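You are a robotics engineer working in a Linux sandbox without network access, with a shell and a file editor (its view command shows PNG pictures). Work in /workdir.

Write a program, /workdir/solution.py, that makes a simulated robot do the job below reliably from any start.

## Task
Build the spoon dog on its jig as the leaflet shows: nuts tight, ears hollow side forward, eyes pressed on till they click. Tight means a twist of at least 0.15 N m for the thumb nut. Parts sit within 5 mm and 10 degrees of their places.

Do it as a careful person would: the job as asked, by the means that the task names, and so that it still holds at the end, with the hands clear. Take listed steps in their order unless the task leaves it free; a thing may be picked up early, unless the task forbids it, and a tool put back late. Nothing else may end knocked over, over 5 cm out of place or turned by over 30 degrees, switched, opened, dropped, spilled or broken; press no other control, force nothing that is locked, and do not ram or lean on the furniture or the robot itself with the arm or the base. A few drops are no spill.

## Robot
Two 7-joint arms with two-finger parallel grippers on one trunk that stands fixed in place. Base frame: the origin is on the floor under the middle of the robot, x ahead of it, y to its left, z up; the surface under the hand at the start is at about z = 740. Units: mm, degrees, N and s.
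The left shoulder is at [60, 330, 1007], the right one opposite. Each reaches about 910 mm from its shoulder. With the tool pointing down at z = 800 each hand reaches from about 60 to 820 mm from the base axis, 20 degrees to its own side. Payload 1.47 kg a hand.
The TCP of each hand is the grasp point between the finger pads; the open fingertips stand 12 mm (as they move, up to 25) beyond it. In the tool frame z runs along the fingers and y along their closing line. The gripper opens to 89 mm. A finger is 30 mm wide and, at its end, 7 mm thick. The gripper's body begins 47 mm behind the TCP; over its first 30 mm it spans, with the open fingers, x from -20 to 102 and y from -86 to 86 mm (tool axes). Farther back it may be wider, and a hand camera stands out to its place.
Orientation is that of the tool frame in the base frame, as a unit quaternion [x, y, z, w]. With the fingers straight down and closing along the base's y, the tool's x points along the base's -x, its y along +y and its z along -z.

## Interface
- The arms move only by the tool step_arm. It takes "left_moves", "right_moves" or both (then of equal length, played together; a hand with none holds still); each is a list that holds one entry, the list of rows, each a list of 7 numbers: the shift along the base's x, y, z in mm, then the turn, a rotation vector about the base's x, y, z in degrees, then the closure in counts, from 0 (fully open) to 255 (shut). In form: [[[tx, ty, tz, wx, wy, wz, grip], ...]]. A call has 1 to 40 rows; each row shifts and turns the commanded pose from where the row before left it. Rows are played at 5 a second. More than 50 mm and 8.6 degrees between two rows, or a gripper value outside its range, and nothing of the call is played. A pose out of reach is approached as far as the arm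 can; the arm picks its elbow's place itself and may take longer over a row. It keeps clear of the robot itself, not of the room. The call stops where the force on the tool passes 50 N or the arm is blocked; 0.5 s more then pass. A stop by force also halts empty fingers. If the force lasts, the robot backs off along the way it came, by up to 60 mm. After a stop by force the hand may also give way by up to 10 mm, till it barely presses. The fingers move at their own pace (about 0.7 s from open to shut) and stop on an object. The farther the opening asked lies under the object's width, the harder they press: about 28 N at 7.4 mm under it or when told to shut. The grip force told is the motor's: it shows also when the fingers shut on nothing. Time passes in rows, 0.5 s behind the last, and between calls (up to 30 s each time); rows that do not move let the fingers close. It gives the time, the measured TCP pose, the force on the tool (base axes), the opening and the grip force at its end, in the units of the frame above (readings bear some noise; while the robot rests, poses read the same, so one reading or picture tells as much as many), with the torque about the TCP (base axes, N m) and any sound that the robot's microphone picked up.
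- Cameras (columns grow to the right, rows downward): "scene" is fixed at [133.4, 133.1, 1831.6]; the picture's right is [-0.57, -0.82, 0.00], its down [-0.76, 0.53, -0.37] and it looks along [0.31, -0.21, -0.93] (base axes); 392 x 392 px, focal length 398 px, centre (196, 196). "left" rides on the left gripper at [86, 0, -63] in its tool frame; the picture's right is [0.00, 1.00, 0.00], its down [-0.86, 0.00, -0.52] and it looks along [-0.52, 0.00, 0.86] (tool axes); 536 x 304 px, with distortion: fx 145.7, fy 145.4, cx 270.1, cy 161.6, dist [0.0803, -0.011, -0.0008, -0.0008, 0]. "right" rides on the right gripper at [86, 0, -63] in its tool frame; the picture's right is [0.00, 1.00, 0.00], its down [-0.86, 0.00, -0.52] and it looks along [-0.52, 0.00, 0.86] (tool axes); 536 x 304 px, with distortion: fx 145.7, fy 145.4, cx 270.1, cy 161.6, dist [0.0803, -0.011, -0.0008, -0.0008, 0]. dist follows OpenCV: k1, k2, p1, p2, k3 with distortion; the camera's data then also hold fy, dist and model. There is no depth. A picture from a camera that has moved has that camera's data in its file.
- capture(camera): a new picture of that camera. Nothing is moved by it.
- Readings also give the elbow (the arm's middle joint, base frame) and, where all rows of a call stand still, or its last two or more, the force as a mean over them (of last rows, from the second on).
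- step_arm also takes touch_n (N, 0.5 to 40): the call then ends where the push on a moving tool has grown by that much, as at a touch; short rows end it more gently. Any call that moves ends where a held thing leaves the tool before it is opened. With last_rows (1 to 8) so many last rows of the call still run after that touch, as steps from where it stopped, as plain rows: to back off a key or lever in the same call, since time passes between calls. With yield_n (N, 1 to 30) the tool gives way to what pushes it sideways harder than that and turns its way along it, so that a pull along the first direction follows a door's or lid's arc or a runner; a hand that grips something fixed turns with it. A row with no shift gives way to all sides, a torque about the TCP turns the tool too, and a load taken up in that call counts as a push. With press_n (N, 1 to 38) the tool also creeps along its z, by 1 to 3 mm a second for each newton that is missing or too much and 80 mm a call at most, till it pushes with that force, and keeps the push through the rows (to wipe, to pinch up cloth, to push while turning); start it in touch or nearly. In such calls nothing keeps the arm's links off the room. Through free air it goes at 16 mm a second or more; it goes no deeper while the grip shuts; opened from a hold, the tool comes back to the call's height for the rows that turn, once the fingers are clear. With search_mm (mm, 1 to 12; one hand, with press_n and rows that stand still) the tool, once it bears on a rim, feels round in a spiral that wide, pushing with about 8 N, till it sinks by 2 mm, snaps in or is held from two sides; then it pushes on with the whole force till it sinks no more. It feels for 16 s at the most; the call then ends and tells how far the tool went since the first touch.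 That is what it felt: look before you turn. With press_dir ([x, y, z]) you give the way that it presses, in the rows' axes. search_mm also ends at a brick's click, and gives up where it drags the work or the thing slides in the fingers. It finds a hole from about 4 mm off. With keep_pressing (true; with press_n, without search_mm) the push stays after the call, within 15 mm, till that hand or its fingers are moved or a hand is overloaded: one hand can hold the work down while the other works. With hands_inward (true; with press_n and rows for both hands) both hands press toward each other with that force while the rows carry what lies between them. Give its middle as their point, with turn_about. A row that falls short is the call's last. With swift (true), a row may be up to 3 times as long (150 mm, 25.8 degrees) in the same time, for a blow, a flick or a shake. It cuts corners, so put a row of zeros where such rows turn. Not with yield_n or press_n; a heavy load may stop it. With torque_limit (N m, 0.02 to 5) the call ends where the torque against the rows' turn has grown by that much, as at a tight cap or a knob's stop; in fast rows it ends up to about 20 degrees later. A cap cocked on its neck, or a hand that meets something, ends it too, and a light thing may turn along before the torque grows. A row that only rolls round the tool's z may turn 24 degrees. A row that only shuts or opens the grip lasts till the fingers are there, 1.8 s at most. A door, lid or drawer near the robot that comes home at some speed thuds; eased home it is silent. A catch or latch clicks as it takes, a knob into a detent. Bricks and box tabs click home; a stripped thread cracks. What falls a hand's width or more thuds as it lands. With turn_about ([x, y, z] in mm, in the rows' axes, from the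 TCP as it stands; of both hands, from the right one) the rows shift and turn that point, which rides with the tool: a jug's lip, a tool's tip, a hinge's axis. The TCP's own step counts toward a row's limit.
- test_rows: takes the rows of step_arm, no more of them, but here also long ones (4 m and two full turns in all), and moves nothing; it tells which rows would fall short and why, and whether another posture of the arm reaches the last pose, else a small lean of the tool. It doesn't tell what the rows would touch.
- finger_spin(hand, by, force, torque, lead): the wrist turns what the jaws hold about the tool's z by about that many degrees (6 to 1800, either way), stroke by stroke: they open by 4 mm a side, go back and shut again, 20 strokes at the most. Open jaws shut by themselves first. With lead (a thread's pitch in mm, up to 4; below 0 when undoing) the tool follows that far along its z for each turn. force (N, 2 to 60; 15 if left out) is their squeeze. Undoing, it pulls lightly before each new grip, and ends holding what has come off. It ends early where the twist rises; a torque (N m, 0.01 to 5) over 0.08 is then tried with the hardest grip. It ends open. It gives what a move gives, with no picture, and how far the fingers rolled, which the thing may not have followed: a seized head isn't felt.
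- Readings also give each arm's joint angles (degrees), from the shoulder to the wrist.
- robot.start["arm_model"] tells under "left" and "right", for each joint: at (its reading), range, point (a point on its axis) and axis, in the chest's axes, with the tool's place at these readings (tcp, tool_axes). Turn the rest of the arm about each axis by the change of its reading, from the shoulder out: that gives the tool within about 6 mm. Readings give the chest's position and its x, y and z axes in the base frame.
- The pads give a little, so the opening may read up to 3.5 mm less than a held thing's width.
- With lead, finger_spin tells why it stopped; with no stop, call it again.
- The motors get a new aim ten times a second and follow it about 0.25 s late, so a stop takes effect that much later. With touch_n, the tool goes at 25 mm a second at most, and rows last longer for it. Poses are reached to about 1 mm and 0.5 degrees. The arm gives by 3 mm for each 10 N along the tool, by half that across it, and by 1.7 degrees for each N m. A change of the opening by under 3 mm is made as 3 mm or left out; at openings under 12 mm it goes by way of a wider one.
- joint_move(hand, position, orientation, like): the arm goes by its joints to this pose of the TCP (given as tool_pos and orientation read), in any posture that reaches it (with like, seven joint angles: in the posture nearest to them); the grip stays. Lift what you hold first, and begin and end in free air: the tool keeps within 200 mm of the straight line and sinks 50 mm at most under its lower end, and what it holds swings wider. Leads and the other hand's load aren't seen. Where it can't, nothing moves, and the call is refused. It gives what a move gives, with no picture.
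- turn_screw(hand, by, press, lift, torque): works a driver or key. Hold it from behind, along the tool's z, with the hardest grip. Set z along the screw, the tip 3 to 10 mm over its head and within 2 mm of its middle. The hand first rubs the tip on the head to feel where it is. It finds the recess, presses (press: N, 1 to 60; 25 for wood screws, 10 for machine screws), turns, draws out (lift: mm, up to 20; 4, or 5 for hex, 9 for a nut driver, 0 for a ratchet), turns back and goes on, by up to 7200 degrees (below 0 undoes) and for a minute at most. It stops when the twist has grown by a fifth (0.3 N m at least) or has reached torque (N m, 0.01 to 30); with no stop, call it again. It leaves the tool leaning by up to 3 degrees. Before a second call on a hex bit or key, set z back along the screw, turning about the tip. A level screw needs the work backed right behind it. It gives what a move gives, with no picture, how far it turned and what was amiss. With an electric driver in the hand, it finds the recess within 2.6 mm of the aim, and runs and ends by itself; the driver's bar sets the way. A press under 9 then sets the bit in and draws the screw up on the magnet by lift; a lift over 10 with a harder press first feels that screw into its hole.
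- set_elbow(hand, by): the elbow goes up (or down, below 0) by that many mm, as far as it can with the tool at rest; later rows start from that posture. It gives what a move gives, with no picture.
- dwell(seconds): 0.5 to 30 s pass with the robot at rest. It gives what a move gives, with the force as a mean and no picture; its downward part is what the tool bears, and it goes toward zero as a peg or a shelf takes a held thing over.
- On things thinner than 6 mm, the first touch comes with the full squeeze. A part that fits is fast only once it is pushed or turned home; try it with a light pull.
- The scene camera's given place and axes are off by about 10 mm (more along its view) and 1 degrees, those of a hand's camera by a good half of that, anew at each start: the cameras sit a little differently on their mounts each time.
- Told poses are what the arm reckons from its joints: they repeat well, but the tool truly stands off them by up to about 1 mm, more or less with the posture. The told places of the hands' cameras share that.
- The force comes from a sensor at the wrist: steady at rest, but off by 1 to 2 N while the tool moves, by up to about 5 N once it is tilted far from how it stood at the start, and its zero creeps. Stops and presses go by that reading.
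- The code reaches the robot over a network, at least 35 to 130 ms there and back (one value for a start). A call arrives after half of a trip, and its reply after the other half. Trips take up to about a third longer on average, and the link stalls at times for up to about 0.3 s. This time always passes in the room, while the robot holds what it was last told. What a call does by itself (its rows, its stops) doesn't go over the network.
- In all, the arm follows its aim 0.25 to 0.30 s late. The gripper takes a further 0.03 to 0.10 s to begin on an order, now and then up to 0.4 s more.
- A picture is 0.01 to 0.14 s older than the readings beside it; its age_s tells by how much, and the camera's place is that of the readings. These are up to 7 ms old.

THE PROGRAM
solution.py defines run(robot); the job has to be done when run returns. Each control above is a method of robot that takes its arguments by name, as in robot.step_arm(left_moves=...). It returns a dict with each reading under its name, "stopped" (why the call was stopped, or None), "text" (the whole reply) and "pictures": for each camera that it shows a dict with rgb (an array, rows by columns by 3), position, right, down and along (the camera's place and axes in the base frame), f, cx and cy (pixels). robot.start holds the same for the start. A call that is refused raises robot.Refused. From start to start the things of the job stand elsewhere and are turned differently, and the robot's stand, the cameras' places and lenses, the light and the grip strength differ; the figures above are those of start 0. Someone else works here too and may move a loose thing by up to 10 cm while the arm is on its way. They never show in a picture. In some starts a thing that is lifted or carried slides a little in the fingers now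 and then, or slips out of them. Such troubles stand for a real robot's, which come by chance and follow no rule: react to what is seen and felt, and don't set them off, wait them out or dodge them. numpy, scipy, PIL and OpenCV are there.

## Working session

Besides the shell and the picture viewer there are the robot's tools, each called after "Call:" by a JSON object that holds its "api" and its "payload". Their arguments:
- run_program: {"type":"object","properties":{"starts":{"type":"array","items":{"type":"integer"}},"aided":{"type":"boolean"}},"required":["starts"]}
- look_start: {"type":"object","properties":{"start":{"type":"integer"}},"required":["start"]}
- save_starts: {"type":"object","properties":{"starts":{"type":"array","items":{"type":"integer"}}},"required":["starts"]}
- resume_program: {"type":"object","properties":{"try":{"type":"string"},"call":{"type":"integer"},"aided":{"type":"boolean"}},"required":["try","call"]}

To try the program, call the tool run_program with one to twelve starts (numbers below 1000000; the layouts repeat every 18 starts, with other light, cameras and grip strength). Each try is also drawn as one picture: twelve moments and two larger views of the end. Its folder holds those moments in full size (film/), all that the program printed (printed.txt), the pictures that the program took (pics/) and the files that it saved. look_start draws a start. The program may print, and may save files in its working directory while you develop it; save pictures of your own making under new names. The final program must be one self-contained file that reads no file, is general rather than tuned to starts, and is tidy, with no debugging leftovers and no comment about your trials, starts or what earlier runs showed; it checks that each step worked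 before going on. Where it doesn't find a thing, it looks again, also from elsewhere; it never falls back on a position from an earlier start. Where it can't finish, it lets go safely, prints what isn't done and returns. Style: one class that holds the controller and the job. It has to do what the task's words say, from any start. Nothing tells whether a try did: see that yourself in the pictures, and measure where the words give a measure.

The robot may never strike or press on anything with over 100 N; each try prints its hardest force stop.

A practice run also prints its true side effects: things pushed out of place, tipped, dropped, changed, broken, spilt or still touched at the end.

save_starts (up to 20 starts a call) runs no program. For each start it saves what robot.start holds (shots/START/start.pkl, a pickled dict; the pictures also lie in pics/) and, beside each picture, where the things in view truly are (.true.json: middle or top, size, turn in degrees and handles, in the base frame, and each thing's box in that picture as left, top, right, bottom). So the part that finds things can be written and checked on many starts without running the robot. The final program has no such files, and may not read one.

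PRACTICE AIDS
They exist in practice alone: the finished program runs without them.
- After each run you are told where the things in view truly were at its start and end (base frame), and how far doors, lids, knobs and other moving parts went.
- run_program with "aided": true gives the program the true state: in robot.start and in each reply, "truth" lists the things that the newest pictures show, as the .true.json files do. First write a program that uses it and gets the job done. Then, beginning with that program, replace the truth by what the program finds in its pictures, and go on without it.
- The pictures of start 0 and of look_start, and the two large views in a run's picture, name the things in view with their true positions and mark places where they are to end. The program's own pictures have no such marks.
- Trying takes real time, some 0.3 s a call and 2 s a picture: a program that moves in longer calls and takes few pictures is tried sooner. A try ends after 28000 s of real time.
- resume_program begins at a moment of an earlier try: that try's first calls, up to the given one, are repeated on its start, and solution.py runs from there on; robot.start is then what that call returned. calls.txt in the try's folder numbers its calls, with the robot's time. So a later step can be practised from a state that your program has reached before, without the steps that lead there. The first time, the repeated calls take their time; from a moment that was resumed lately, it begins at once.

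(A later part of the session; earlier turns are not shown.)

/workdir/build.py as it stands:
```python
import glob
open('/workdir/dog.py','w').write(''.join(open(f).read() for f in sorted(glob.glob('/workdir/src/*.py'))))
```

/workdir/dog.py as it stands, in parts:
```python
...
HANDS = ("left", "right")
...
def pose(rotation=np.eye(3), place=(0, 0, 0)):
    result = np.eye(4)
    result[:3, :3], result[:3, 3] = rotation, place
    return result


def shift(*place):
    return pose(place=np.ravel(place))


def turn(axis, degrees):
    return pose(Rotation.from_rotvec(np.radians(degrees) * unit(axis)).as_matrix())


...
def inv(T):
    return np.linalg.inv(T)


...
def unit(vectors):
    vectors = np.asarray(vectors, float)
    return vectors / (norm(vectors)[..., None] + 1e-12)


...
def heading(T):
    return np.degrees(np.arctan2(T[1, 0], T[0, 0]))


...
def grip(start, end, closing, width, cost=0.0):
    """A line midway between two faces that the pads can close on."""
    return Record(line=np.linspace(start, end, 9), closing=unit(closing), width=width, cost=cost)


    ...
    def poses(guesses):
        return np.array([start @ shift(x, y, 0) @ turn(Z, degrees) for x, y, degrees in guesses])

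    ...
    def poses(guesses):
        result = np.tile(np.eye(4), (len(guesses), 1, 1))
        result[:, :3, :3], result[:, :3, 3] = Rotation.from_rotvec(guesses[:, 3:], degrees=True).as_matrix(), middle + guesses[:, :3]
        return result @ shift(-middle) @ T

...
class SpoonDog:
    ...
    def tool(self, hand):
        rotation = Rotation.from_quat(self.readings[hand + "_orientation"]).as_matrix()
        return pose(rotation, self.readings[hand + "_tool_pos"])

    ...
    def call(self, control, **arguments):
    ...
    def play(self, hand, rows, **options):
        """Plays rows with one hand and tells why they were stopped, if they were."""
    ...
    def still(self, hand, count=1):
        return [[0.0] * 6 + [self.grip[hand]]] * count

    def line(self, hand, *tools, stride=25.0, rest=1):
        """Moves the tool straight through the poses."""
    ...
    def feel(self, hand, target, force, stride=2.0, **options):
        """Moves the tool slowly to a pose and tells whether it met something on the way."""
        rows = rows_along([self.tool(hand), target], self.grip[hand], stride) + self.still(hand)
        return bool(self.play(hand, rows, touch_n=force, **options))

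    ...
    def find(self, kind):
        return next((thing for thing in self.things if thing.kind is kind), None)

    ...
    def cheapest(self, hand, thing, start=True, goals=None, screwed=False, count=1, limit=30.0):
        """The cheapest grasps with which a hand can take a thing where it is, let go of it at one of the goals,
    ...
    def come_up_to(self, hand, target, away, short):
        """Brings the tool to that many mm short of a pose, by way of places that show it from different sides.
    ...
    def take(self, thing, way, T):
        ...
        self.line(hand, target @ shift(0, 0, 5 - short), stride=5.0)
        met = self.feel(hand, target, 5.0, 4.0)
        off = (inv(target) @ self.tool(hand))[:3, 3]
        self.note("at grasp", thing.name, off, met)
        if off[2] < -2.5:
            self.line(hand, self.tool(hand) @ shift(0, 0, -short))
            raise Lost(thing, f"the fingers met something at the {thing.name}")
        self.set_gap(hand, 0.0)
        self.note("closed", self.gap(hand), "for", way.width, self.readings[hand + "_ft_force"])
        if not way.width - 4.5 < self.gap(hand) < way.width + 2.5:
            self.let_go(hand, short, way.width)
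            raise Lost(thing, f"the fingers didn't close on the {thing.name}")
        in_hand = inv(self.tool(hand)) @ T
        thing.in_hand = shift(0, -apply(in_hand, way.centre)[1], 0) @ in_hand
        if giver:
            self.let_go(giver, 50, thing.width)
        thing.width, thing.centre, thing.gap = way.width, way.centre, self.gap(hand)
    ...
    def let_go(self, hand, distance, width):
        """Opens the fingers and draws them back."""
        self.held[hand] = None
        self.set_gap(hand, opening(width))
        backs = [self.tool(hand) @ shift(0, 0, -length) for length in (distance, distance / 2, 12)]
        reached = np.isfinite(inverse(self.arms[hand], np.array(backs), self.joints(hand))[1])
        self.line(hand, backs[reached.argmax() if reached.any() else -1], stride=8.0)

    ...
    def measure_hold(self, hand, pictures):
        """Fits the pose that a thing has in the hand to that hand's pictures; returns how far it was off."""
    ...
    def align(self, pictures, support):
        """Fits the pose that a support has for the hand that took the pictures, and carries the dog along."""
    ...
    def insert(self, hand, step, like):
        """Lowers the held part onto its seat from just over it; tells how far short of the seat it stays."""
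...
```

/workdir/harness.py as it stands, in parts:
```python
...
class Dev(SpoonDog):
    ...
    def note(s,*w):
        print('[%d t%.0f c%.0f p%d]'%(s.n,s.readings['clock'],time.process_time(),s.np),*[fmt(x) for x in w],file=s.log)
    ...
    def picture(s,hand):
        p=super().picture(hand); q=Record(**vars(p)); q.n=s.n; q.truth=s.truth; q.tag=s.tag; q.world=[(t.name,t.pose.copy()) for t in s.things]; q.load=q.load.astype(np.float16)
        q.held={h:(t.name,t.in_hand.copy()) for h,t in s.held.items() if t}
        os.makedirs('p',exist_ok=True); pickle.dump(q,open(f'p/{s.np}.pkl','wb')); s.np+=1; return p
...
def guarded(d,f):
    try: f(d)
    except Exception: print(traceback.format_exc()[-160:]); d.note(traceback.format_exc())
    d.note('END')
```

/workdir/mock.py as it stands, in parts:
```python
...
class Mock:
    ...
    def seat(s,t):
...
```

```bash
cd /workdir && cat src/e_fit.py
```

```text
# ---------------------------------------------------------------- pictures

MOUNT = pose(np.column_stack([Y, [-0.8563, 0, -0.5165], [-0.5165, 0, 0.8563]]), [86.0, 0.0, -63.3])
TOOL_DOUBT = np.array([0.5] * 3 + [np.radians(0.1)] * 3)
PROFILE_STEP = 0.5


def make_picture(shot, hand, gap, mounts):
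    """A hand camera's picture. `mounts` holds each camera's true pose on its tool, `slack` the tool's
    true pose in the told one."""
    axes = Rotation.from_matrix(np.column_stack([shot["right"], shot["down"], shot["along"]])).as_matrix()
    rgb = np.ascontiguousarray(shot["rgb"])
    soft = cv2.GaussianBlur(rgb.astype(np.float32), (0, 0), 0.7)
    grain = float(np.median(norm(soft[::3, 2::3][:, :170] - soft[::3, :-2:3][:, :170]))) / 2
    return Record(hand=hand, rgb=rgb, grain=grain, gap=gap, mounts=mounts, slack=np.eye(4), load=np.zeros((0, 3, 3)),
                  told=pose(axes, shot["position"]) @ inv(MOUNT), focal=np.array([shot["f"], shot["fy"]]),
                  centre=np.array([shot["cx"], shot["cy"]]) - 0.5, dist=np.array(shot["dist"], float))


def camera(picture):
    return picture.told @ picture.slack @ picture.mounts[picture.hand]


def pixels(picture, points):
    """Where points in the camera's axes show in its picture; far outside it where they can't."""
    depth = np.maximum(points[..., 2], 1e-3)
    x, y = points[..., 0] / depth, points[..., 1] / depth
    out = x * x + y * y
    unseen = (out > 4.5) | (depth < 15)
    out = np.minimum(out, 4.5)
    k1, k2, p1, p2 = picture.dist[:4].tolist()
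    radial = 1 + out * (k1 + k2 * out)
    spots = np.stack([x * radial + 2 * p1 * x * y + p2 * (out + 2 * x * x),
                      y * radial + 2 * p2 * x * y + p1 * (out + 2 * y * y)], -1)
    spots *= picture.focal
    spots += picture.centre
    spots[unseen] = -1000
    return spots


def project(picture, points):
    return pixels(picture, apply(inv(camera(picture)), points))


def in_frame(picture, spots, border=0):
    height, width = picture.rgb.shape[:2]
    x, y = spots[..., 0], spots[..., 1]
    return (x >= border) & (y >= border) & (x <= width - 1 - border) & (y <= height - 1 - border)


def rays(picture, spots):
    """The directions, in the base frame, in which the camera looks through these pixels."""
    (fx, fy), (cx, cy) = picture.focal, picture.centre
    matrix = np.array([[fx, 0, cx], [0, fy, cy], [0, 0, 1]])
    flat = cv2.undistortPoints(np.asarray(spots, float).reshape(-1, 1, 2), matrix, picture.dist)[:, 0]
    return unit(np.column_stack([flat, np.ones(len(flat))])) @ camera(picture)[:3, :3].T


def sample(image, spots, how=cv2.INTER_LINEAR):
    spots = np.asarray(spots, np.float32)
    return cv2.remap(image, spots[..., 0], spots[..., 1], how, borderMode=cv2.BORDER_REPLICATE)


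def hidden(points, faces):
    """Which points lie behind any of the triangles, all given in a camera's axes."""
    behind = np.zeros(len(points), bool)
    normal = np.cross(faces[:, 1] - faces[:, 0], faces[:, 2] - faces[:, 0])
    level = (normal * faces[:, 0]).sum(1)
    front = (level < 0) & (faces[..., 2].min(1) > 5)
    if not len(points) or not front.any():
        return behind
    faces, normal, level = faces[front], normal[front], level[front]
    corners, flat = faces[..., :2] / faces[..., 2:], points[:, :2] / points[:, 2:]
    low, high = corners.min(1), corners.max(1)
    for group in np.array_split(np.arange(len(points)), len(points) // 150 + 1):
        spots = flat[group]
        near = np.flatnonzero(((low <= spots.max(0)) & (high >= spots.min(0))).all(1))
        i, j = np.nonzero((spots[:, :1] >= low[near, 0]) & (spots[:, :1] <= high[near, 0])
                          & (spots[:, 1:] >= low[near, 1]) & (spots[:, 1:] <= high[near, 1]))
        i, j = group[i], near[j]
        a = corners[j] - flat[i, None]
        b = np.roll(a, -1, 1)
        covered = (a[..., 0] * b[..., 1] - a[..., 1] * b[..., 0] <= 0).all(1)
        behind[i[covered & ((normal[j] * points[i]).sum(1) < level[j])]] = True
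    return behind


def outline(picture, mesh, T, spacing=2.0):
    """Points along the edges of a mesh that face a camera, in the camera's axes."""
    seen = inv(camera(picture)) @ T
    facing = (mesh.sides * (inv(seen)[:3, 3] - mesh.edges[:, :1])).sum(2) > 0
    rim = facing[:, 0] != facing[:, 1]
    crease = facing.all(1) & (((mesh.sides[:, 0] * mesh.sides[:, 1]).sum(1) < 0.75) | mesh.painted)
    chosen = np.flatnonzero(rim | crease)
    ends = apply(seen, mesh.edges[chosen])
    length = norm(np.diff(unit(ends), axis=1))[:, 0] * picture.focal[0] / spacing
    stops = np.arange(0.5, length.sum())
    edge = np.searchsorted(np.cumsum(length), stops)
    share = ((np.cumsum(length)[edge] - stops) / length[edge])[:, None]
    points = ends[edge, 0] * share + ends[edge, 1] * (1 - share)
    keep = in_frame(picture, pixels(picture, points), 2)
    edge = edge[keep]
    return Record(points=points[keep], along=unit(ends[edge, 1] - ends[edge, 0]), share=share[keep],
                  outward=unit(mesh.sides[chosen[edge]].sum(1)) @ seen[:3, :3].T, edge=chosen[edge],
                  rim=rim[chosen[edge]], painted=mesh.painted[chosen[edge]])


def some(record, keep):
    return Record(**{key: value[keep] for key, value in vars(record).items()})


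def edge_marks(picture, marks, reach):
    """Adds to points on a model's edges the picture's edges within reach (pixels) across them."""
    spots = pixels(picture, marks.points)
    slope = np.stack([pixels(picture, marks.points + 0.01 * axis) - spots for axis in (X, Y, Z)], 1) / 0.01
    along = unit((marks.along[..., None] * slope).sum(1))
    across = along[:, ::-1] * [1, -1]
    marks.gain = (slope * across[:, None]).sum(2)
    steps = np.arange(-reach - 2, reach + 2.01, PROFILE_STEP)
    line = spots[:, None] + across[:, None] * steps[:, None]
    image = picture.rgb.astype(np.float32)
    left, middle, right = (cv2.GaussianBlur(sample(image, line + along[:, None] * side, cv2.INTER_CUBIC), (5, 1), 1.0)
                           for side in (-1, 0, 1))
    colour = (left + middle + right) / 3
    rise = norm(colour[:, 4:-2] - colour[:, 2:-4])
    slant = norm(right - left)[:, 3:-3] / 2
    light = colour.sum(2)
    ridge = (light[:, 3:-3] - np.maximum(light[:, 6:], light[:, :-6])).clip(0) / 3
    line_height = (2 * light[:, 3:-3] - light[:, 6:] - light[:, :-6]).clip(0)
    height = np.where(marks.painted[:, None], line_height, rise)
    strength = np.where(marks.painted[:, None], ridge, (rise - slant).clip(0))[:, 1:-1] ** 2
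    before, top, after = height[:, :-2], height[:, 1:-1], height[:, 2:]
    peak = (top > before) & (top >= after)
    marks.offset = steps[4:-4] + PROFILE_STEP * peak * (before - after) / (2 * (before + after - 2 * top) - 1e-6)
    marks.strength = peak * strength / (strength + (2.5 * picture.grain + 2) ** 2)
    return marks


def observe(picture, body, faces, reach, spacing=2.0):
    """The marks of a body's edges that the triangles (in the camera's axes) don't hide."""
    marks = outline(picture, body.mesh, body.pose, spacing)
    marks = some(marks, ~hidden(marks.points + 0.2 * marks.outward, faces))
    return edge_marks(picture, marks, reach) if len(marks.points) else None


def screens(picture, bodies, pads=True):
    """The triangles of the bodies and of the camera's own fingers and their load, in the camera's axes."""
    view = inv(camera(picture))
    faces = [apply(view @ body.pose, body.mesh.faces) for body in bodies]
    riding = np.concatenate([finger_screen(picture.gap, pads), picture.load])
    return np.concatenate(faces + [apply(inv(picture.mounts[picture.hand]), riding)])


def leverage(marks, frame):
    """How far marks move across their edges for a small shift and turn of this frame."""
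    gain = marks.gain @ frame[:3, :3]
    return np.hstack([gain, np.cross(apply(inv(frame), marks.points), gain)])


def agreement(marks, moves=0.0, width=0.8):
    """For each mark, how well a picture edge lies where the mark is moved to (0 to 1)."""
    miss = (marks.offset - np.reshape(moves, (-1, 1))) / width
    return marks.strength * np.exp(-0.5 * miss * miss)


def best_guess(found, jacobian, doubt):
    """Searches the changes that `doubt` allows for the one that puts most marks on picture edges."""
    chance = np.random.default_rng(0)
    scaled = (jacobian * doubt / PROFILE_STEP).astype(np.float32)
    peaks = np.pad(found.strength, ((0, 0), (1, 1))).astype(np.float32)
    rows = np.arange(len(peaks)) * peaks.shape[1]
    typical = np.sqrt((scaled ** 2).sum(1).mean())
    guesses = np.zeros((1, len(doubt)))
    for spread, count in ((1.0, 700), (0.4, 400), (0.2, 300), (0.1, 200)):
        blur = max(1.3, 0.3 * spread * typical)
        table = np.minimum(cv2.GaussianBlur(peaks, (2 * int(2 * blur) + 1, 1), blur) * blur * 2.5, 1)
        table[:, [0, -1]] = table.mean()
        fresh = guesses[chance.integers(len(guesses), size=count)] + spread * chance.normal(size=(count, len(doubt)))
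        guesses = np.vstack([guesses, fresh])
        at = (guesses.astype(np.float32) @ scaled.T + peaks.shape[1] / 2).clip(0, peaks.shape[1] - 1).astype(int)
        merit = table.ravel()[at + rows].mean(1) - 0.002 * (guesses ** 2).sum(1)
        guesses = guesses[np.argsort(-merit)[:8]]
    return guesses[0] * doubt


def settle(found, jacobian, doubt, drift, step, widths):
    """The change that brings marks onto their nearest picture edges, weighed against `doubt`."""
    for width in widths:
        match = agreement(found, jacobian @ step, width)
        total = match.sum(1) + 1e-9
        weight = 2.0 * found.weight * total / (total + 0.25) / width
        aim = (match * found.offset).sum(1) / total
        firmness = (jacobian.T * weight) @ jacobian + np.diag(doubt ** -2.0)
        step = np.linalg.solve(firmness, jacobian.T @ (weight * aim) - drift / doubt ** 2)
    return step


def pooled(groups):
    return Record(offset=np.concatenate([marks.offset for marks in groups]),
                  strength=np.concatenate([marks.strength for marks in groups]),
                  weight=np.concatenate([np.where(marks.rim | marks.painted, 1.0, 0.5) for marks in groups]))


def fit(pictures, body, doubt, others=(), axes=None, rounds=3, search=True):
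    """Moves a body onto its edges in the pictures. `doubt` is how far off it may be, as shifts and turns
    (degrees) in `axes`, a pose that stands at the body's middle unless it is given. Returns the share of
    its edges that the pictures bear out."""
    axes = shift(apply(body.pose, body.middle)) if axes is None else axes
    doubt = np.concatenate([doubt[:3], np.radians(doubt[3:])])
    drift, score, body.marks = np.zeros(6), 0.0, 0
    others = [each for each in others if each is not body and norm(middle_of(each) - middle_of(body)) < 110 + 1.7 * (each.radius + body.radius)]
    for turn_number in range(rounds if pictures else 0):
        wide = search and turn_number == 0
        swing = 2 * (doubt[:3].max() + doubt[3:].max() * body.radius) if wide else 0
        nearest = min(norm(camera(picture)[:3, 3] - axes[:3, 3]) for picture in pictures)
        reach = int(np.clip(swing * 170 / nearest, 3, 16))
        groups = [(picture, observe(picture, body, screens(picture, [body, *others]), reach)) for picture in pictures]
        groups = [(picture, marks) for picture, marks in groups if marks is not None]
        if not groups:
            return 0.0
        found = pooled([marks for _, marks in groups])
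        body.marks = len(found.weight)
        jacobian = np.vstack([leverage(marks, inv(camera(picture)) @ axes) for picture, marks in groups])
        step = best_guess(found, jacobian, doubt) if wide else np.zeros(6)
        step = settle(found, jacobian, doubt, drift, step, (1.2, 1.0, 0.8, 0.7, 0.6, 0.6))
        body.pose = axes @ twist(step) @ inv(axes) @ body.pose
        axes, drift = axes @ shift(step[:3]), drift + step
        score = (agreement(found, jacobian @ step).max(1) * found.weight).sum() / (found.weight.sum() + 5)
    return float(score)


def climb(merit, doubt, count=1500, rounds=6):
    """The best of ever closer random guesses about zero; `merit` rates a stack of them."""
    chance = np.random.default_rng(0)
    best = np.zeros((1, len(doubt)))
    for spread in 0.55 ** np.arange(rounds):
        fresh = best[chance.integers(len(best), size=count)] + spread * doubt * chance.normal(size=(count, len(doubt)))
        best = np.vstack([best, fresh])
        best = best[np.argsort(-merit(best))[:10]]
    return best[0]


def mount_by_fingers(pictures):
    """A camera's rough pose on its tool, from the dark shape that its fingers keep in all pictures."""
    picture = pictures[0]
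    light = np.max([each.rgb.max(2) for each in pictures], 0).astype(np.float32)
    light = np.log(cv2.GaussianBlur(light, (0, 0), 1.0).clip(10, 110))
    fingers = Record(mesh=finger_mesh(picture.gap), pose=picture.told)
    marks = outline(picture, fingers.mesh, fingers.pose)
    faces = screens(picture, [fingers], pads=False)
    outward = unit(np.cross(marks.along, marks.points))
    outward *= np.sign((outward * marks.outward).sum(1))[:, None]
    outer, inner = marks.points + 1.5 * outward, marks.points - 1.5 * outward
    free = marks.rim & ~hidden(3 * outer, faces)

    def merit(shifts):
        return (sample(light, pixels(picture, outer[free] - shifts[:, None]))
                - sample(light, pixels(picture, inner[free] - shifts[:, None]))).mean(1)

    return picture.mounts[picture.hand] @ shift(climb(merit, np.array([7.0, 7.0, 11.0])))


def calibrate(pictures, jig, jig_doubt):
    """Fits a camera's pose on its tool and the jig's pose to pictures of the jig and the fingers."""
    mounts, hand = pictures[0].mounts, pictures[0].hand
    jig_doubt = np.concatenate([jig_doubt[:3], np.radians(jig_doubt[3:])])
    doubt = np.concatenate([[3, 3, 3], np.radians([1, 1, 1]), jig_doubt, np.tile(TOOL_DOUBT, len(pictures))])
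    drift, score = np.zeros(len(doubt)), 0.0
    for reach in (12, 6, 3, 3):
        groups, blocks = [], []
        for number, picture in enumerate(pictures):
            fingers = Record(mesh=finger_mesh(picture.gap), pose=picture.told @ picture.slack)
            for body in (jig, fingers):
                marks = observe(picture, body, screens(picture, [jig, fingers], pads=False), reach, 3.0)
                if marks is None:
                    continue
                gains = np.zeros((len(marks.points), len(pictures) + 2, 6))
                gains[:, 0] = -leverage(marks, np.eye(4))
                if body is jig:
                    gains[:, 1] = leverage(marks, inv(camera(picture)) @ jig.pose)
                    gains[:, 2 + number] = -leverage(marks, inv(mounts[hand]))
                groups.append(marks)
                blocks.append(gains.reshape(len(gains), -1))
        found, jacobian, step = pooled(groups), np.vstack(blocks), np.zeros(len(doubt))
        if reach > 3:
            step[:12] = best_guess(found, jacobian[:, :12], doubt[:12] * reach / 16)
        step = settle(found, jacobian, doubt, drift, step, (1.5, 1.2, 1.0, 0.8, 0.7, 0.6, 0.6))
        drift += step
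        mounts[hand] = mounts[hand] @ twist(step[:6])
        jig.pose = jig.pose @ twist(step[6:12])
        for picture, change in zip(pictures, step[12:].reshape(-1, 6)):
            picture.slack = picture.slack @ twist(change)
        score = agreement(found, jacobian @ step).max(1).mean()
    return float(score)
```

```bash
cd /workdir && for s in 3 7; do echo == $s; grep -n "===== left eye" runs/015_start$s/log.txt; done; W=190 X="====" ./lg 015_start3 445 45; ls runs/015_start3/c4*.pkl runs/015_start7/c*.pkl | tr '\n' ' '
```

```text
== 3
170:[453 t1187 c75 p134] ===== left eye
== 7
171:[468 t1286 c100 p143] ===== left eye
[445 p132] spin 920.00 [1.7 0.3 3.2]
[446 p132] spin 2010.00 [-0.0 0.7 1.6]
[447 p132] stopped finger_spin the twist at the wrist rose to the torque asked for
[447 p132] spin 2163.00 [1.3 0.4 1.1]
[453 p134] inspect neck nut 0.63 223 [1.7 0.1 0.2] [1.6 0.2 0.2]
[453 p134] way eye left mount 3.37 width 11.60 tip [0.0 -11.5 2.3] z [0.0 -0.0 -1.0] leans (0 0)
[460 p137] locate eye 0.81 was 0.74 [1.4 -0.2 -1.1 -0.1 0.1 0.2]
[462 p137] at grasp eye [-0.1 0.5 -0.5] False
[463 p137] closed 12.00 for 11.60 (0.20 -0.60 0.80)
[464 p137] --- mount
[470 p140] in hand eye (0.84 0.84) 57 [-0.2 0.0 -0.2] [0.1 -0.6 -0.0]
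[470 p140] align skull 0.62 1072 [0.1 1.3 0.0 -0.1 0.2 -0.7]
[472 p140]   over [0.1 -0.3 6.1]
[473 p140]   down [0.2 -0.0 3.3] True (-0.30 -0.30 0.80)
[474 p140] press 10 [0.5 0.5 -0.5] (-4.00 2.10 10.60)
[475 p140] press 15 [0.7 0.5 -0.8] (-6.30 2.80 14.90)
[476 p140] press 20 [0.7 0.4 -1.6] (-8.40 3.80 20.30)
[477 p140] heard thud
[478 p140] heard thud, thud, thud
[483 p140] tips [0.0 0.1 -3.0]
[484 p140] tips 20 [1.8 -0.0 -9.1] (-6.40 1.90 19.40)
[485 p140] tips 29 [2.7 -0.4 -9.4] (-8.80 2.40 26.50)
[486 p140] tips 38 [3.1 -0.4 -9.5] (-13.00 4.10 36.90)
[487 p140] TROUBLE the left hand didn't get where it was sent: it fell short
[487 p140] way eye right mount 5.10 width 11.60 tip [0.0 11.0 8.3] z [0.0 0.5 -0.9] leans (31 30)
[495 p143] locate eye 0.23 was 0.74 [-5.8 1.8 2.0 0.0 -0.0 -0.2]
[495 p143] TROUBLE the eye isn't where it was
[504 p147] found ()
[534 p159] found ()
[557 p168] found ()
[581 p177] found ((eye 0.33 [639 -51.0 745]))
[581 p177] way eye left mount 5.00 width 11.60 tip [0.0 -11.5 2.3] z [0.0 -0.0 -1.0] leans (0 0)
[588 p180] locate eye 0.81 was 0.81 [-1.2 -1.1 -0.1 0.0 -0.1 0.4]
[590 p180] at grasp eye [-0.1 -0.2 0.2] False
[591 p180] closed 12.00 for 11.60 (0.30 -0.20 0.70)
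[592 p180] --- mount
[598 p183] in hand eye (0.84 0.86) 60 [-0.1 0.0 -0.1] [0.4 -1.3 -0.1]
[598 p183] align skull 0.62 1074 [-0.5 -0.5 -0.5 0.3 0.1 0.0]
[600 p183]   over [-0.2 -0.6 7.1]
[601 p183]   down [0.1 -0.2 3.7] True (-0.10 0.00 0.40)
[602 p183]   down [-0.2 -0.1 2.0] True (0.50 -0.10 1.00)
[603 p183] press 10 [1.1 0.3 -0.2] (-1.90 1.00 10.00)
[604 p183] press 15 [1.8 0.4 -0.7] (-2.80 1.70 14.50)
[605 p183] press 20 [2.1 0.3 -0.9] (-5.70 2.50 20.10)
[612 p183] tips [0.2 0.2 1.9]
runs/015_start3/c404.pkl runs/015_start3/c416.pkl runs/015_start3/c423.pkl runs/015_start3/c435.pkl runs/015_start3/c453.pkl runs/015_start3/c464.pkl runs/015_start3/c487.pkl runs/015_start7/c100.pkl runs/015_start7/c119.pkl runs/015_start7/c131.pkl runs/015_start7/c146.pkl runs/015_start7/c156.pkl runs/015_start7/c171.pkl runs/015_start7/c189.pkl runs/015_start7/c200.pkl runs/015_start7/c215.pkl runs/015_start7/c225.pkl runs/015_start7/c240.pkl runs/015_start7/c252.pkl runs/015_start7/c267.pkl runs/015_start7/c279.pkl runs/015_start7/c294.pkl runs/015_start7/c306.pkl runs/015_start7/c323.pkl runs/015_start7/c335.pkl runs/015_start7/c352.pkl runs/015_start7/c364.pkl runs/015_start7/c380.pkl runs/015_start7/c391.pkl runs/015_start7/c409.pkl runs/015_start7/c421.pkl runs/015_start7/c437.pkl runs/015_start7/c449.pkl runs/015_start7/c468.pkl runs/015_start7/c480.pkl runs/015_start7/c500.pkl runs/015_start7/c511.pkl runs/015_start7/c540.pkl runs/015_start7/c551.pkl runs/015_start7/c563.pkl runs/015_start7/c575.pkl runs/015_start7/c587.pkl runs/015_start7/c599.pkl runs/015_start7/c615.pkl runs/015_start7/c625.pkl runs/015_start7/c88.pkl 
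```

```bash
cd /workdir && W=190 X="====" ./lg 015_start7 468 50; ./cl 015_start3 470 478 left | cut -c1-220; tail -30 runs/015_start7/printed.txt 2>/dev/null | cut -c1-200; ls runs/015_start7
```

```text
[468 p143] inspect neck nut 0.66 228 [0.7 -0.7 1.2] [0.2 0.7 -1.1]
[468 p143] way eye left mount 4.19 width 11.60 tip [0.0 -11.5 3.3] z [0.0 -0.0 -1.0] leans (0 0)
[476 p146] locate eye 0.69 was 0.54 [-0.2 -1.2 0.6 -0.0 -0.0 0.2]
[478 p146] at grasp eye [-0.4 -0.5 -0.1] False
[479 p146] closed 12.10 for 11.60 (-0.10 0.10 0.50)
[480 p146] --- mount
[487 p149] in hand eye (0.83 0.81) 60 [-0.3 -0.0 -0.3] [0.1 -0.3 0.1]
[487 p149] align skull 0.58 1059 [0.2 0.8 0.7 0.4 0.5 -0.1]
[489 p149]   over [-0.2 0.1 6.3]
[490 p149]   down [0.0 0.4 2.6] True (-0.50 0.10 0.80)
[491 p149] press 10 [1.2 0.5 -2.0] (-3.80 2.00 10.20)
[492 p149] press 15 [1.3 0.5 -2.3] (-5.00 2.80 14.80)
[493 p149] heard snap
[493 p149] press 20 [1.9 0.4 -5.2] (-6.30 2.70 18.00)
[500 p151] inspect left eye 0.79 48 [1.2 0.5 -0.5] [-0.6 -1.2 -0.0]
[500 p151] way eye left mount 6.16 width 11.60 tip [0.0 11.5 3.2] z [0.0 -0.0 -1.0] leans (0 1)
[507 p154] locate eye 0.75 was 0.63 [0.4 -0.6 0.2 -0.0 -0.1 0.3]
[509 p154] at grasp eye [0.6 0.4 0.1] False
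[510 p154] closed 12.10 for 11.60 (-0.20 0.00 0.80)
[511 p154] --- mount
[519 p157] in hand eye (0.70 0.70) 48 [-0.2 -0.3 -0.2] [-0.2 -0.7 -0.0]
[519 p157] align skull 0.60 812 [0.1 0.8 0.4 -0.5 -0.5 -1.1]
[521 p157]   over [-0.1 -0.6 7.1]
[522 p157]   down [-0.3 -0.1 3.4] True (-0.80 -0.20 1.20)
[523 p157] press 10 [0.3 0.2 -0.4] (-4.50 0.20 9.70)
[524 p157] press 15 [0.8 0.2 -0.9] (-5.30 1.20 14.20)
[525 p157] press 20 [1.3 0.4 -1.4] (-7.70 1.20 19.10)
[532 p157] tips [0.5 -0.2 1.5]
[533 p157] heard snap
[533 p157] tips 20 [1.2 0.2 -0.5] (-5.30 1.10 20.00)
[540 p159] inspect right eye 0.81 46 [-0.4 -0.2 0.2] [2.2 0.1 0.2]
[540 p159] way ear left mount 0.29 width 7.00 tip [1.9 -0.0 30.0] z [0.0 -0.0 -1.0] leans (5 0)
[547 p162] locate ear 0.65 was 0.61 [1.3 -1.0 -0.3 -1.7 0.9 0.9]
[549 p162] at grasp ear [0.4 0.3 -0.1] False
[550 p162] closed 6.80 for 7.00 (-0.40 0.00 0.30)
[551 p162] --- mount
[557 p165] in hand ear (0.63 0.62) 150 [-0.0 -0.0 -0.0] [2.0 0.5 2.4]
[557 p165] align skull 0.62 698 [-0.0 0.2 -0.1 0.1 0.4 0.1]
[559 p165]   over [0.4 -0.1 14.2]
[560 p165]   down [0.5 0.0 10.9] True (-0.50 0.40 0.60)
[561 p165]   down [0.4 0.0 10.9] True (-0.90 0.20 0.60)
[562 p165]   down [0.1 0.2 10.5] True (-1.10 0.40 0.60)
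[563 p165] TROUBLE the left ear stays 10.5 mm short of its seat
[563 p165] --- mount
[569 p168] in hand ear (0.62 0.60) 165 [-0.1 -0.1 -0.1] [0.1 -0.9 0.8]
[569 p168] align skull 0.64 688 [0.0 -0.1 0.2 -0.8 -0.3 -0.3]
[571 p168]   over [0.6 -0.5 14.1]
[572 p168]   down [0.7 -0.8 11.0] True (-0.10 0.10 0.40)
[573 p168]   down [0.8 -0.8 11.0] True (0.00 0.00 0.20)
[574 p168]   down [1.1 -0.8 11.0] True (-0.30 0.20 0.40)
471 step_arm {} " tool_pos: [604.8, 213.6, 934.7] ft_force: [0.0, -0.8, 0.5] finger_gap: 12.0
472 step_arm {} " tool_pos: [604.2, 213.0, 930.4] ft_force: [0.0, -0.3, 0.6] finger_gap: 12.0
473 step_arm {'touch_n': 4} " tool_pos: [604.3, 213.3, 927.6] ft_force: [-0.3, -0.3, 0.8] finger_gap: 12.0 stopped in row 8 (left hand): the force on the tool changed by as much as was asked; the commanded pose now lies 

474 step_arm {'press_n': 10, 'press_dir': [0, 0, -1]} " tool_pos: [604.8, 213.8, 927.1] ft_force: [-4.0, 2.1, 10.6] finger_gap: 12.0
475 step_arm {'press_n': 15, 'press_dir': [0, 0, -1]} " tool_pos: [605.0, 213.8, 926.8] ft_force: [-6.3, 2.8, 14.9] finger_gap: 12.0
476 step_arm {'press_n': 20, 'press_dir': [0, 0, -1]} " tool_pos: [605.0, 213.7, 926.0] ft_force: [-8.4, 3.8, 20.3] finger_gap: 12.0
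477 step_arm {} " tool_pos: [605.1, 213.5, 925.7] ft_force: [0.2, -0.6, 0.3] finger_gap: 19.9 heard: thud"

478 step_arm {} " tool_pos: [603.4, 213.1, 947.6] ft_force: [0.1, -0.5, 0.8] finger_gap: 19.9 heard: thud, thud, thud"

c100.pkl
c119.pkl
c131.pkl
c146.pkl
c156.pkl
c171.pkl
c189.pkl
c200.pkl
c215.pkl
c225.pkl
c240.pkl
c252.pkl
c267.pkl
c279.pkl
c294.pkl
c306.pkl
c323.pkl
c335.pkl
c352.pkl
c364.pkl
c380.pkl
c391.pkl
c409.pkl
c421.pkl
c437.pkl
c449.pkl
c468.pkl
c480.pkl
c500.pkl
c511.pkl
c540.pkl
c551.pkl
c563.pkl
c575.pkl
c587.pkl
c599.pkl
c615.pkl
c625.pkl
c88.pkl
calls.log
calls.txt
film
film.png
log.txt
p
pics
printed.txt
solution.py
```

```bash
cd /workdir && grep -h "^473 " runs/015_start3/calls.log | sed 's/.*stopped in/stopped in/' | cut -c1-500; cat runs/015_start*/calls.log | grep -o "stopped in row.*" | sed 's/[0-9.]\+/N/g' | sort | uniq -c | sort -rn | head -8 | cut -c1-400; grep -l search_mm runs/*/calls.txt; grep -n "def rows_along" -A16 src/c_hand.py; grep -n "^def \|^[A-Z_]* =" src/c_hand.py src/f_find.py
```

```text
stopped in row 8 (left hand): the force on the tool changed by as much as was asked; the commanded pose now lies on the row's line, as far along as the tool got"
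     98 stopped in row N (left hand): the force on the tool changed by as much as was asked; the commanded pose now lies on the row's line, as far along as the tool got"
     86 stopped in row N (right hand): the force on the tool changed by as much as was asked; the commanded pose now lies on the row's line, as far along as the tool got"
      3 stopped in row N (right hand): the held thing left the tool; the commanded pose is now the measured one"
      3 stopped in row N (left hand): the held thing left the tool; the commanded pose is now the measured one"
      2 stopped in row N (left hand): the force on the tool passed its limit at N N (the readings are from after the stop); the commanded pose is now the measured one"
166:def rows_along(tools, grip, stride, swing=8.0):
167-    """Rows for step_arm that lead through the poses in steps of at most that many mm and degrees."""
168-    tools = np.array(tools)
169-    turns = Rotation.from_matrix(tools[:, :3, :3])
170-    length = np.maximum(norm(np.diff(tools[:, :3, 3], axis=0)) / stride,
171-                        np.degrees((turns[1:] * turns[:-1].inv()).magnitude()) / swing)
172-    marks = np.concatenate([[0], np.cumsum(length + 1e-6)])
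173-    stops = np.linspace(0, marks[-1], int(marks[-1]) + 2)
174-    places = np.column_stack([np.interp(stops, marks, tools[:, axis, 3]) for axis in range(3)])
175-    turns = Slerp(marks, turns)(stops)
176-    steps = np.hstack([np.diff(places, axis=0), (turns[1:] * turns[:-1].inv()).as_rotvec(degrees=True)])
177-    return [[*step, grip] for step in steps.tolist()]
src/c_hand.py:5:OPEN = 88.9
src/c_hand.py:6:BOTH_FINGERS = (np.eye(4), turn(Z, 180))
src/c_hand.py:9:def finger_tip(gap):
src/c_hand.py:14:def counts(gap):
src/c_hand.py:18:def finger_mesh(gap):
src/c_hand.py:26:def finger_screen(gap, pads=True):
src/c_hand.py:36:def hand_boxes(gap):
src/c_hand.py:51:def hand_distance(points, gap):
src/c_hand.py:65:def hand_clearance(tools, gap, points, most=25.0):
src/c_hand.py:84:def hand_points(gap):
src/c_hand.py:97:REST_POSTURE = np.array([-25.0, -30, 0, 125, 0, 85, 0])
src/c_hand.py:98:TRUNK = np.array([[70.0, y, z] for y in range(-150, 151, 30) for z in range(700, 1100, 30)])
src/c_hand.py:99:LINK_BALLS = [(1, 3, 0.0, 85), (1, 3, 0.35, 80), (1, 3, 0.7, 85), (3, 5, 0.0, 100), (3, 5, 0.25, 85),
src/c_hand.py:103:def make_arm(model, chest):
src/c_hand.py:112:def forward(arm, joints):
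src/c_hand.py:127:def inverse(arm, tools, seed=None, steps=24):
src/c_hand.py:159:def link_balls(arm, joints):
src/c_hand.py:166:def rows_along(tools, grip, stride, swing=8.0):
src/f_find.py:5:CELL = 2.5
src/f_find.py:6:GROUND = np.stack(np.meshgrid(np.arange(130, 1080, CELL), np.arange(-580, 800, CELL), indexing="ij"), -1)
src/f_find.py:9:def ground_at(height):
src/f_find.py:13:def in_sight(picture):
src/f_find.py:24:def blend(pictures, maps, points):
src/f_find.py:35:def colours(picture):
src/f_find.py:41:def best_slab(image, extent, headings, border=15.0):
src/f_find.py:59:def table_colour(picture):
src/f_find.py:65:def find_jig(pictures):
src/f_find.py:77:def find_leaflet(pictures, jig):
src/f_find.py:101:def on_table(points, jig, margin=0.0):
src/f_find.py:107:def on_slab(points, thing, margin=0.0):
src/f_find.py:113:def nearest_pictures(pictures, body, count):
src/f_find.py:124:def find_board(pictures, kind, jig, known):
src/f_find.py:140:def drawn(picture, shapes):
src/f_find.py:149:def covered(picture, things):
src/f_find.py:163:def surfaces(picture, jig, things):
src/f_find.py:179:def clues(picture, jig, things):
src/f_find.py:198:def occupancy(pictures, jig, things, low, high):
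src/f_find.py:214:def filled(volume, colour, points):
src/f_find.py:220:def apart(kind, first, second):
src/f_find.py:226:def distinct(kind, rated, count, least):
src/f_find.py:235:def floor_under(points, things):
src/f_find.py:244:def rough_poses(kind, volume, things, count):
src/f_find.py:270:def closer_pose(kind, volume, things, T, spread):
src/f_find.py:288:def set_down(thing, things):
src/f_find.py:296:def stands(thing):
src/f_find.py:301:def levelled(T, point):
src/f_find.py:307:def tried(pictures, kind, T, things):
src/f_find.py:321:def small_things(pictures, kind, volume, things, count):
src/f_find.py:350:def find_parts(pictures, jig, things, kinds, low, high, lowest_score):
```

```bash
cd /workdir && cat > tmp/x1.py <<'EOF'
from harness import *
def setup(d):
    step=next(s for s in d.steps if not s.thing); hand=next(h for h in HANDS if d.held[h]); thing=d.held[hand]; support=d.find(step.support)
    goals=support.pose@step.seat@thing.likes; way=d.cheapest(hand,thing,True,goals,step.finish=='screw')[0]
    like=inv(support.pose@step.seat)@way.poses[-1]
    pictures=d.come_up_to(hand,way.poses[-1]@inv(thing.in_hand),Z,step.entry+9)
    d.measure_hold(hand,pictures); d.align(pictures,support)
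    goal=support.pose@step.seat@like
    if len(thing.likes)>1: goal=goal@turn(Z,heading(inv(goal)@thing.pose)*goal[2,2])
    return step,hand,thing,goal
def tr(d,name):
    return [(t['name'],t.get('middle') or t.get('top')) for t in (d.truth or []) if name in t['name']]
def job(d):
    step,hand,thing,goal=setup(d); target=goal@inv(thing.in_hand); g=d.grip[hand]
    d.note('goal',goal[:3,3],tr(d,'eye'),tr(d,'skull'))
    off=lambda:thing.pose[:3,3]-goal[:3,3]
    hover=step.entry+1.5
    d.line(hand,shift(0,0,hover+2)@target,stride=2.0)
    radial=unit((d.tool(hand)[:3,3]-d.arms[hand].point[0])*[1,1,0]); u=2.0*(radial+np.cross(Z,radial))
    cmd=np.zeros(3); R=lambda v,n=1:[[*(np.array(v,float)/n),0,0,0,g]]*n
    res=[]
    for loop in (1,0):
        for dx,dy in itertools.product((-1.6,-.8,0,.8,1.6) if loop else (-.8,0,.8),(-1.6,-.8,0,.8,1.6) if loop else (-.8,0,.8)):
            new=np.array([dx,dy,0.]); up=max(0,hover+1.5-off()[2])
            rows=R([0,0,up])+R([0,0,0])+(R(u+new-cmd)+R([0,0,0],2)+R(-u) if loop else R(new-cmd))+R([0,0,0],1); cmd=new
            d.play(hand,rows); a=off()
            met=d.play(hand,R([0,0,-10],10)+R([0,0,0]),touch_n=3)
            res.append((off(),new)); d.note('probe',loop,new[:2],a,'%.2f %.2f %.2f'%tuple(off()),bool(met),d.readings[hand+'_ft_force'],d.sounds)
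    d.note(tr(d,'eye'))
    new=min(res[:25],key=lambda r:r[0][2])[1]
    d.play(hand,R([0,0,hover+1.5-off()[2]])+R([0,0,0])+R(u+new-cmd)+R([0,0,0],2)+R(-u)+R([0,0,0]))
    d.play(hand,R([0,0,-10],10)+R([0,0,0]),touch_n=3); d.note('best',new,off())
    for i in range(9):
        f=np.array(d.readings[hand+'_ft_force'])
        d.play(hand,R([.15*f[0],.15*f[1],-1.2],2)+R([0,0,0],1))
        d.note('push',off(),d.readings[hand+'_ft_force'],d.sounds,tr(d,'eye'))
        if d.sounds or d.readings[hand+'_ft_force'][2]>30: break
    d.let_go(hand,35,thing.width); d.picture(hand); d.note(tr(d,'eye'),tr(d,'skull'))
EOF
cat > solution.py <<'EOF'
import sys
sys.path.insert(0,'/workdir'); sys.path.insert(0,'/workdir/tmp')
RESUME='/workdir/runs/015_start3/c464.pkl'
def run(robot):
    from harness import Dev,guarded
    from x1 import job
    guarded(Dev(robot,RESUME),job)
EOF
export OPENBLAS_NUM_THREADS=1 OMP_NUM_THREADS=1; python3 build.py
```

```text
(no output)
```

Call:
{"api": "resume_program", "payload": {"try": "015_start3", "call": 464, "aided": true}}

```text
start 3: the program ran to its end; ended at 1371 s after 90 calls; force stops 0; side effects: none; picture: runs/016_start3/film.png
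truly, at the start (base frame, mm): spoon spine middle [576.0, 86.0, 791.0], turned 150.0 degrees; spoon tongue middle [573.0, 370.0, 768.0], turned -91.0 degrees; spoon skull middle [478.0, 360.0, 779.0], turned -91.0 degrees; right hind leg middle [641.0, -92.0, 791.0], turned -144.0 degrees; left hind leg middle [819.0, -302.0, 795.0], turned -69.0 degrees; right front leg middle [714.0, -229.0, 791.0], turned 1.0 degrees; left front leg middle [606.0, -304.0, 795.0], turned 111.0 degrees; spoon ear middle [500.0, -125.0, 780.0], turned -90.0 degrees; spoon ear middle [500.0, -175.0, 780.0], turned -90.0 degrees; spoon tail middle [500.0, -236.0, 793.0], turned -90.0 degrees; spacer ring middle [500.0, -280.0, 759.0], turned -90.0 degrees; spacer ring middle [500.0, -325.0, 759.0], turned -90.0 degrees; thumb nut middle [451.0, -218.0, 759.0], turned -3.0 degrees; thumb nut middle [490.0, -53.0, 749.0], turned 90.0 degrees; thumb nut middle [617.0, -186.0, 749.0], turned 114.0 degrees; bead eye middle [451.0, -23.0, 746.0], turned -142.0 degrees
truly, at the end (base frame, mm): spoon spine middle [620.0, 105.0, 869.0], turned -90.0 degrees; spoon tongue middle [621.0, 211.0, 884.0], turned -91.0 degrees; spoon skull middle [621.0, 195.0, 895.0], turned -91.0 degrees; right hind leg middle [641.0, 22.0, 803.0], turned -88.0 degrees; left hind leg middle [598.0, 21.0, 807.0], turned -89.0 degrees; right front leg middle [643.0, 134.0, 803.0], turned -92.0 degrees; left front leg middle [600.0, 136.0, 807.0], turned -92.0 degrees; spoon ear middle [500.0, -126.0, 780.0], turned -90.0 degrees; spoon ear middle [500.0, -176.0, 780.0], turned -90.0 degrees; spoon tail middle [619.0, -33.0, 886.0], turned -90.0 degrees; spacer ring middle [620.0, 103.0, 865.0], turned -61.0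 degrees; thumb nut middle [620.0, 3.0, 877.0], turned 132.0 degrees; thumb nut middle [620.0, 103.0, 877.0], turned -31.0 degrees; thumb nut middle [621.0, 157.0, 907.0], turned 138.0 degrees; bead eye middle [613.0, 205.0, 905.0], turned -21.0 degrees; bead eye middle [561.0, -120.0, 746.0], turned 145.0 degrees
```

```bash
cd /workdir && W=230 X=zzz ./lg 016_start3 0 70 | sed 's/bead eye//g'
```

```text
[470 p3] in hand eye (0.84 0.87) 57 [-0.2 0.0 -0.2] [0.0 -0.3 -0.0]
[470 p3] align skull 0.61 1070 [-0.1 1.2 0.0 0.1 0.2 -0.7]
[470 p3] goal [612 205 897] (( None)) ((spoon skull None))
[473 p3] probe 1 [-1.6 -1.6] [-2.0 -1.1 8.6] -1.46 -1.26 4.08 True (-0.40 -0.40 1.10) ()
[475 p3] probe 1 [-1.6 -0.8] [-2.0 -0.5 7.6] -1.49 0.08 3.06 True (0.20 0.00 1.50) ()
[477 p3] probe 1 [-1.6 0.0] [-1.5 0.6 7.3] -1.46 0.34 0.99 True (0.10 -0.30 1.50) ()
[479 p3] probe 1 [-1.6 0.8] [-2.1 0.8 7.0] -1.19 0.78 0.86 True (-0.40 -0.30 1.20) ()
[481 p3] probe 1 [-1.6 1.6] [-2.2 1.9 7.2] -1.38 1.49 3.09 True (0.00 -0.70 1.30) ()
[483 p3] probe 1 [-0.8 -1.6] [-1.3 -1.8 7.5] -0.96 -1.16 4.09 True (0.20 -0.30 0.80) ()
[485 p3] probe 1 [-0.8 -0.8] [-1.0 -0.4 7.3] -1.39 0.08 2.66 True (-0.10 0.00 0.20) ()
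[487 p3] probe 1 [-0.8 0.0] [-0.9 0.3 7.6] -0.96 0.44 0.88 True (-0.10 -0.50 1.20) ()
[489 p3] probe 1 [-0.8 0.8] [-0.4 0.8 7.5] -0.83 0.81 2.57 True (-0.10 -0.40 0.10) ()
[491 p3] probe 1 [-0.8 1.6] [-1.1 1.5 7.5] -0.58 1.09 3.09 True (-0.10 -0.30 1.10) ()
[493 p3] probe 1 [0.0 -1.6] [-0.1 -1.8 7.5] 0.31 -1.32 3.96 True (0.10 0.10 1.50) ()
[495 p3] probe 1 [0.0 -0.8] [0.3 -0.6 7.4] -0.19 0.18 2.96 True (0.20 -0.10 0.80) ()
[497 p3] probe 1 [0.0 0.0] [0.1 0.5 8.0] 0.09 0.66 3.26 True (0.00 -0.40 0.50) ()
[499 p3] probe 1 [0.0 0.8] [-0.3 1.3 7.5] 0.19 1.46 3.36 True (-0.20 -0.20 0.60) ()
[501 p3] probe 1 [0.0 1.6] [-0.4 1.8 7.2] 0.12 1.29 3.29 True (0.00 -0.70 1.00) ()
[503 p3] probe 1 [0.8 -1.6] [1.0 -0.6 7.6] 1.36 -0.34 4.08 True (0.00 0.00 0.90) ()
[505 p3] probe 1 [0.8 -0.8] [0.8 -0.9 7.2] 0.81 -0.42 3.86 True (0.20 -0.10 0.50) ()
[507 p3] probe 1 [0.8 0.0] [0.6 0.5 7.2] 0.99 0.86 3.56 True (-0.20 -0.30 0.70) ()
[509 p3] probe 1 [0.8 0.8] [1.3 1.3 7.5] 0.89 1.36 3.36 True (-0.30 -0.30 0.50) ()
[511 p3] probe 1 [0.8 1.6] [0.9 1.8 7.5] 1.09 2.56 4.06 True (-0.10 -0.30 0.90) ()
[513 p3] probe 1 [1.6 -1.6] [1.6 -0.9 7.4] 1.89 -0.54 4.06 True (0.10 -0.60 1.00) ()
[515 p3] probe 1 [1.6 -0.8] [1.5 -0.7 6.9] 1.94 -0.66 4.18 True (-0.10 -0.20 1.20) ()
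[517 p3] probe 1 [1.6 0.0] [1.2 0.5 7.1] 1.79 0.76 3.96 True (0.00 -0.20 1.10) ()
[519 p3] probe 1 [1.6 0.8] [1.6 1.1 7.8] 1.89 1.56 3.96 True (0.00 0.00 0.80) ()
[521 p3] probe 1 [1.6 1.6] [0.9 2.2 7.1] 1.39 2.06 4.16 True (0.10 -0.40 0.90) ()
[523 p3] probe 0 [-0.8 -0.8] [-1.0 -0.5 7.2] -0.24 -0.14 3.18 True (0.40 -0.10 0.90) ()
[525 p3] probe 0 [-0.8 0.0] [-0.8 1.0 7.1] -0.26 0.64 0.78 True (0.20 0.00 1.10) ()
[527 p3] probe 0 [-0.8 0.8] [-0.8 1.0 7.4] -0.54 1.26 0.68 True (0.50 -0.40 0.90) ()
[529 p3] probe 0 [0.0 -0.8] [0.2 -0.8 7.5] -0.19 -0.12 3.46 True (0.50 0.00 0.90) ()
[531 p3] probe 0 [0.0 0.0] [-0.3 0.5 8.0] -0.21 0.76 2.56 True (-0.20 -0.30 0.30) ()
[533 p3] probe 0 [0.0 0.8] [-0.0 2.0 7.4] 0.27 1.41 2.97 True (0.10 -0.60 1.00) ()
[535 p3] probe 0 [0.8 -0.8] [0.4 -0.8 7.1] 0.61 -0.52 3.56 True (0.10 0.30 0.50) ()
[537 p3] probe 0 [0.8 0.0] [0.6 0.9 8.0] 0.87 0.51 3.37 True (0.00 -0.10 0.60) ()
[539 p3] probe 0 [0.8 0.8] [0.7 1.9 8.0] 0.79 1.56 3.56 True (-0.30 -0.30 0.50) ()
[539 p3] (( None))
[541 p3] best [-1.6 0.8 0.0] [-1.3 0.7 1.1]
[542 p3] push [-1.2 1.2 1.0] (0.20 -0.60 2.60) () (( None))
[543 p3] push [-0.9 1.3 0.9] (1.00 -0.40 3.80) () (( None))
[544 p3] push [-0.5 1.5 0.5] (-0.40 0.00 5.40) () (( None))
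[545 p3] push [-0.1 1.5 0.4] (-0.60 0.20 8.00) () (( None))
[546 p3] push [0.2 1.3 0.6] (-1.10 0.40 9.40) () (( None))
[547 p3] push [0.2 1.2 0.5] (-0.70 0.60 10.60) () (( None))
[548 p3] push [0.4 1.1 0.5] (-1.30 0.90 11.90) () (( None))
[549 p3] push [0.4 1.2 0.4] (-1.50 -0.10 13.10) () (( None))
[550 p3] push [0.6 1.2 0.4] (-2.20 0.10 14.70) () (( None))
[554 p4] (( None)) ((spoon skull None))
[554 p4] END
```

```bash
cd /workdir && cat > tmp/x2.py <<'EOF'
from x1 import *
def tr(d,name):
    return [(t.get('position') or t) for t in (d.truth or []) if name in t['name']]
def job(d):
    step,hand,thing,goal=setup(d); target=goal@inv(thing.in_hand); g=d.grip[hand]
    off=lambda:thing.pose[:3,3]-goal[:3,3]
    for o in ([0,0,0],[1.5,-1,0],[-2.8,-.5,0],[-1,2.5,0]):
        d.line(hand,shift(np.add(o,[0,0,step.entry+6]))@target,stride=2.0)
        d.line(hand,shift(np.add(o,[0,0,step.entry+1.5]))@target,stride=2.0)
        d.feel(hand,shift(0,0,-8)@d.tool(hand),3,1.0); d.note('touch',off())
        r=d.call('step_arm',**{hand+'_moves':[d.still(hand,3)]},press_n=8,search_mm=3,press_dir=[0,0,-1])
        d.note('search',off(),d.readings[hand+'_ft_force'],d.sounds,r['stopped'],r['text'].split('chest')[-1][60:400].replace('\n','|'))
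        d.play(hand,d.still(hand,3)); d.note('after',off(),d.readings[hand+'_ft_force'])
        d.line(hand,shift(0,0,12)@d.tool(hand),stride=3.0); d.measure_hold(hand,[d.picture(hand)]); target=goal@inv(thing.in_hand)
    d.note(tr(d,'eye'))
EOF
sed -i 's/from x1 import job/from x2 import job/' solution.py
```

```text
(no output)
```

Call:
{"api": "resume_program", "payload": {"try": "015_start3", "call": 464, "aided": true}}

```text
start 3: the program ran to its end; ended at 1299 s after 35 calls; force stops 0; side effects: sd eye0 is still touched; picture: runs/017_start3/film.png
truly, at the start (base frame, mm): spoon spine middle [576.0, 86.0, 791.0], turned 150.0 degrees; spoon tongue middle [573.0, 370.0, 768.0], turned -91.0 degrees; spoon skull middle [478.0, 360.0, 779.0], turned -91.0 degrees; right hind leg middle [641.0, -92.0, 791.0], turned -144.0 degrees; left hind leg middle [819.0, -302.0, 795.0], turned -69.0 degrees; right front leg middle [714.0, -229.0, 791.0], turned 1.0 degrees; left front leg middle [606.0, -304.0, 795.0], turned 111.0 degrees; spoon ear middle [500.0, -125.0, 780.0], turned -90.0 degrees; spoon ear middle [500.0, -175.0, 780.0], turned -90.0 degrees; spoon tail middle [500.0, -236.0, 793.0], turned -90.0 degrees; spacer ring middle [500.0, -280.0, 759.0], turned -90.0 degrees; spacer ring middle [500.0, -325.0, 759.0], turned -90.0 degrees; thumb nut middle [451.0, -218.0, 759.0], turned -3.0 degrees; thumb nut middle [490.0, -53.0, 749.0], turned 90.0 degrees; thumb nut middle [617.0, -186.0, 749.0], turned 114.0 degrees; bead eye middle [451.0, -23.0, 746.0], turned -142.0 degrees
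truly, at the end (base frame, mm): spoon spine middle [620.0, 105.0, 869.0], turned -90.0 degrees; spoon tongue middle [621.0, 212.0, 884.0], turned -91.0 degrees; spoon skull middle [621.0, 195.0, 895.0], turned -91.0 degrees; right hind leg middle [641.0, 22.0, 803.0], turned -88.0 degrees; left hind leg middle [598.0, 21.0, 807.0], turned -89.0 degrees; right front leg middle [643.0, 134.0, 803.0], turned -92.0 degrees; left front leg middle [600.0, 136.0, 807.0], turned -92.0 degrees; spoon ear middle [500.0, -126.0, 780.0], turned -90.0 degrees; spoon ear middle [500.0, -176.0, 780.0], turned -90.0 degrees; spoon tail middle [620.0, -33.0, 886.0], turned -90.0 degrees; spacer ring middle [620.0, 104.0, 865.0], turned -61.0 degrees; thumb nut middle [620.0, 4.0, 877.0], turned 132.0 degrees; thumb nut middle [620.0, 104.0, 877.0], turned -31.0 degrees; thumb nut middle [621.0, 158.0, 907.0], turned 138.0 degrees; bead eye middle [614.0, 206.0, 916.0], turned -19.0 degrees; bead eye middle [561.0, -120.0, 746.0], turned 145.0 degrees
```

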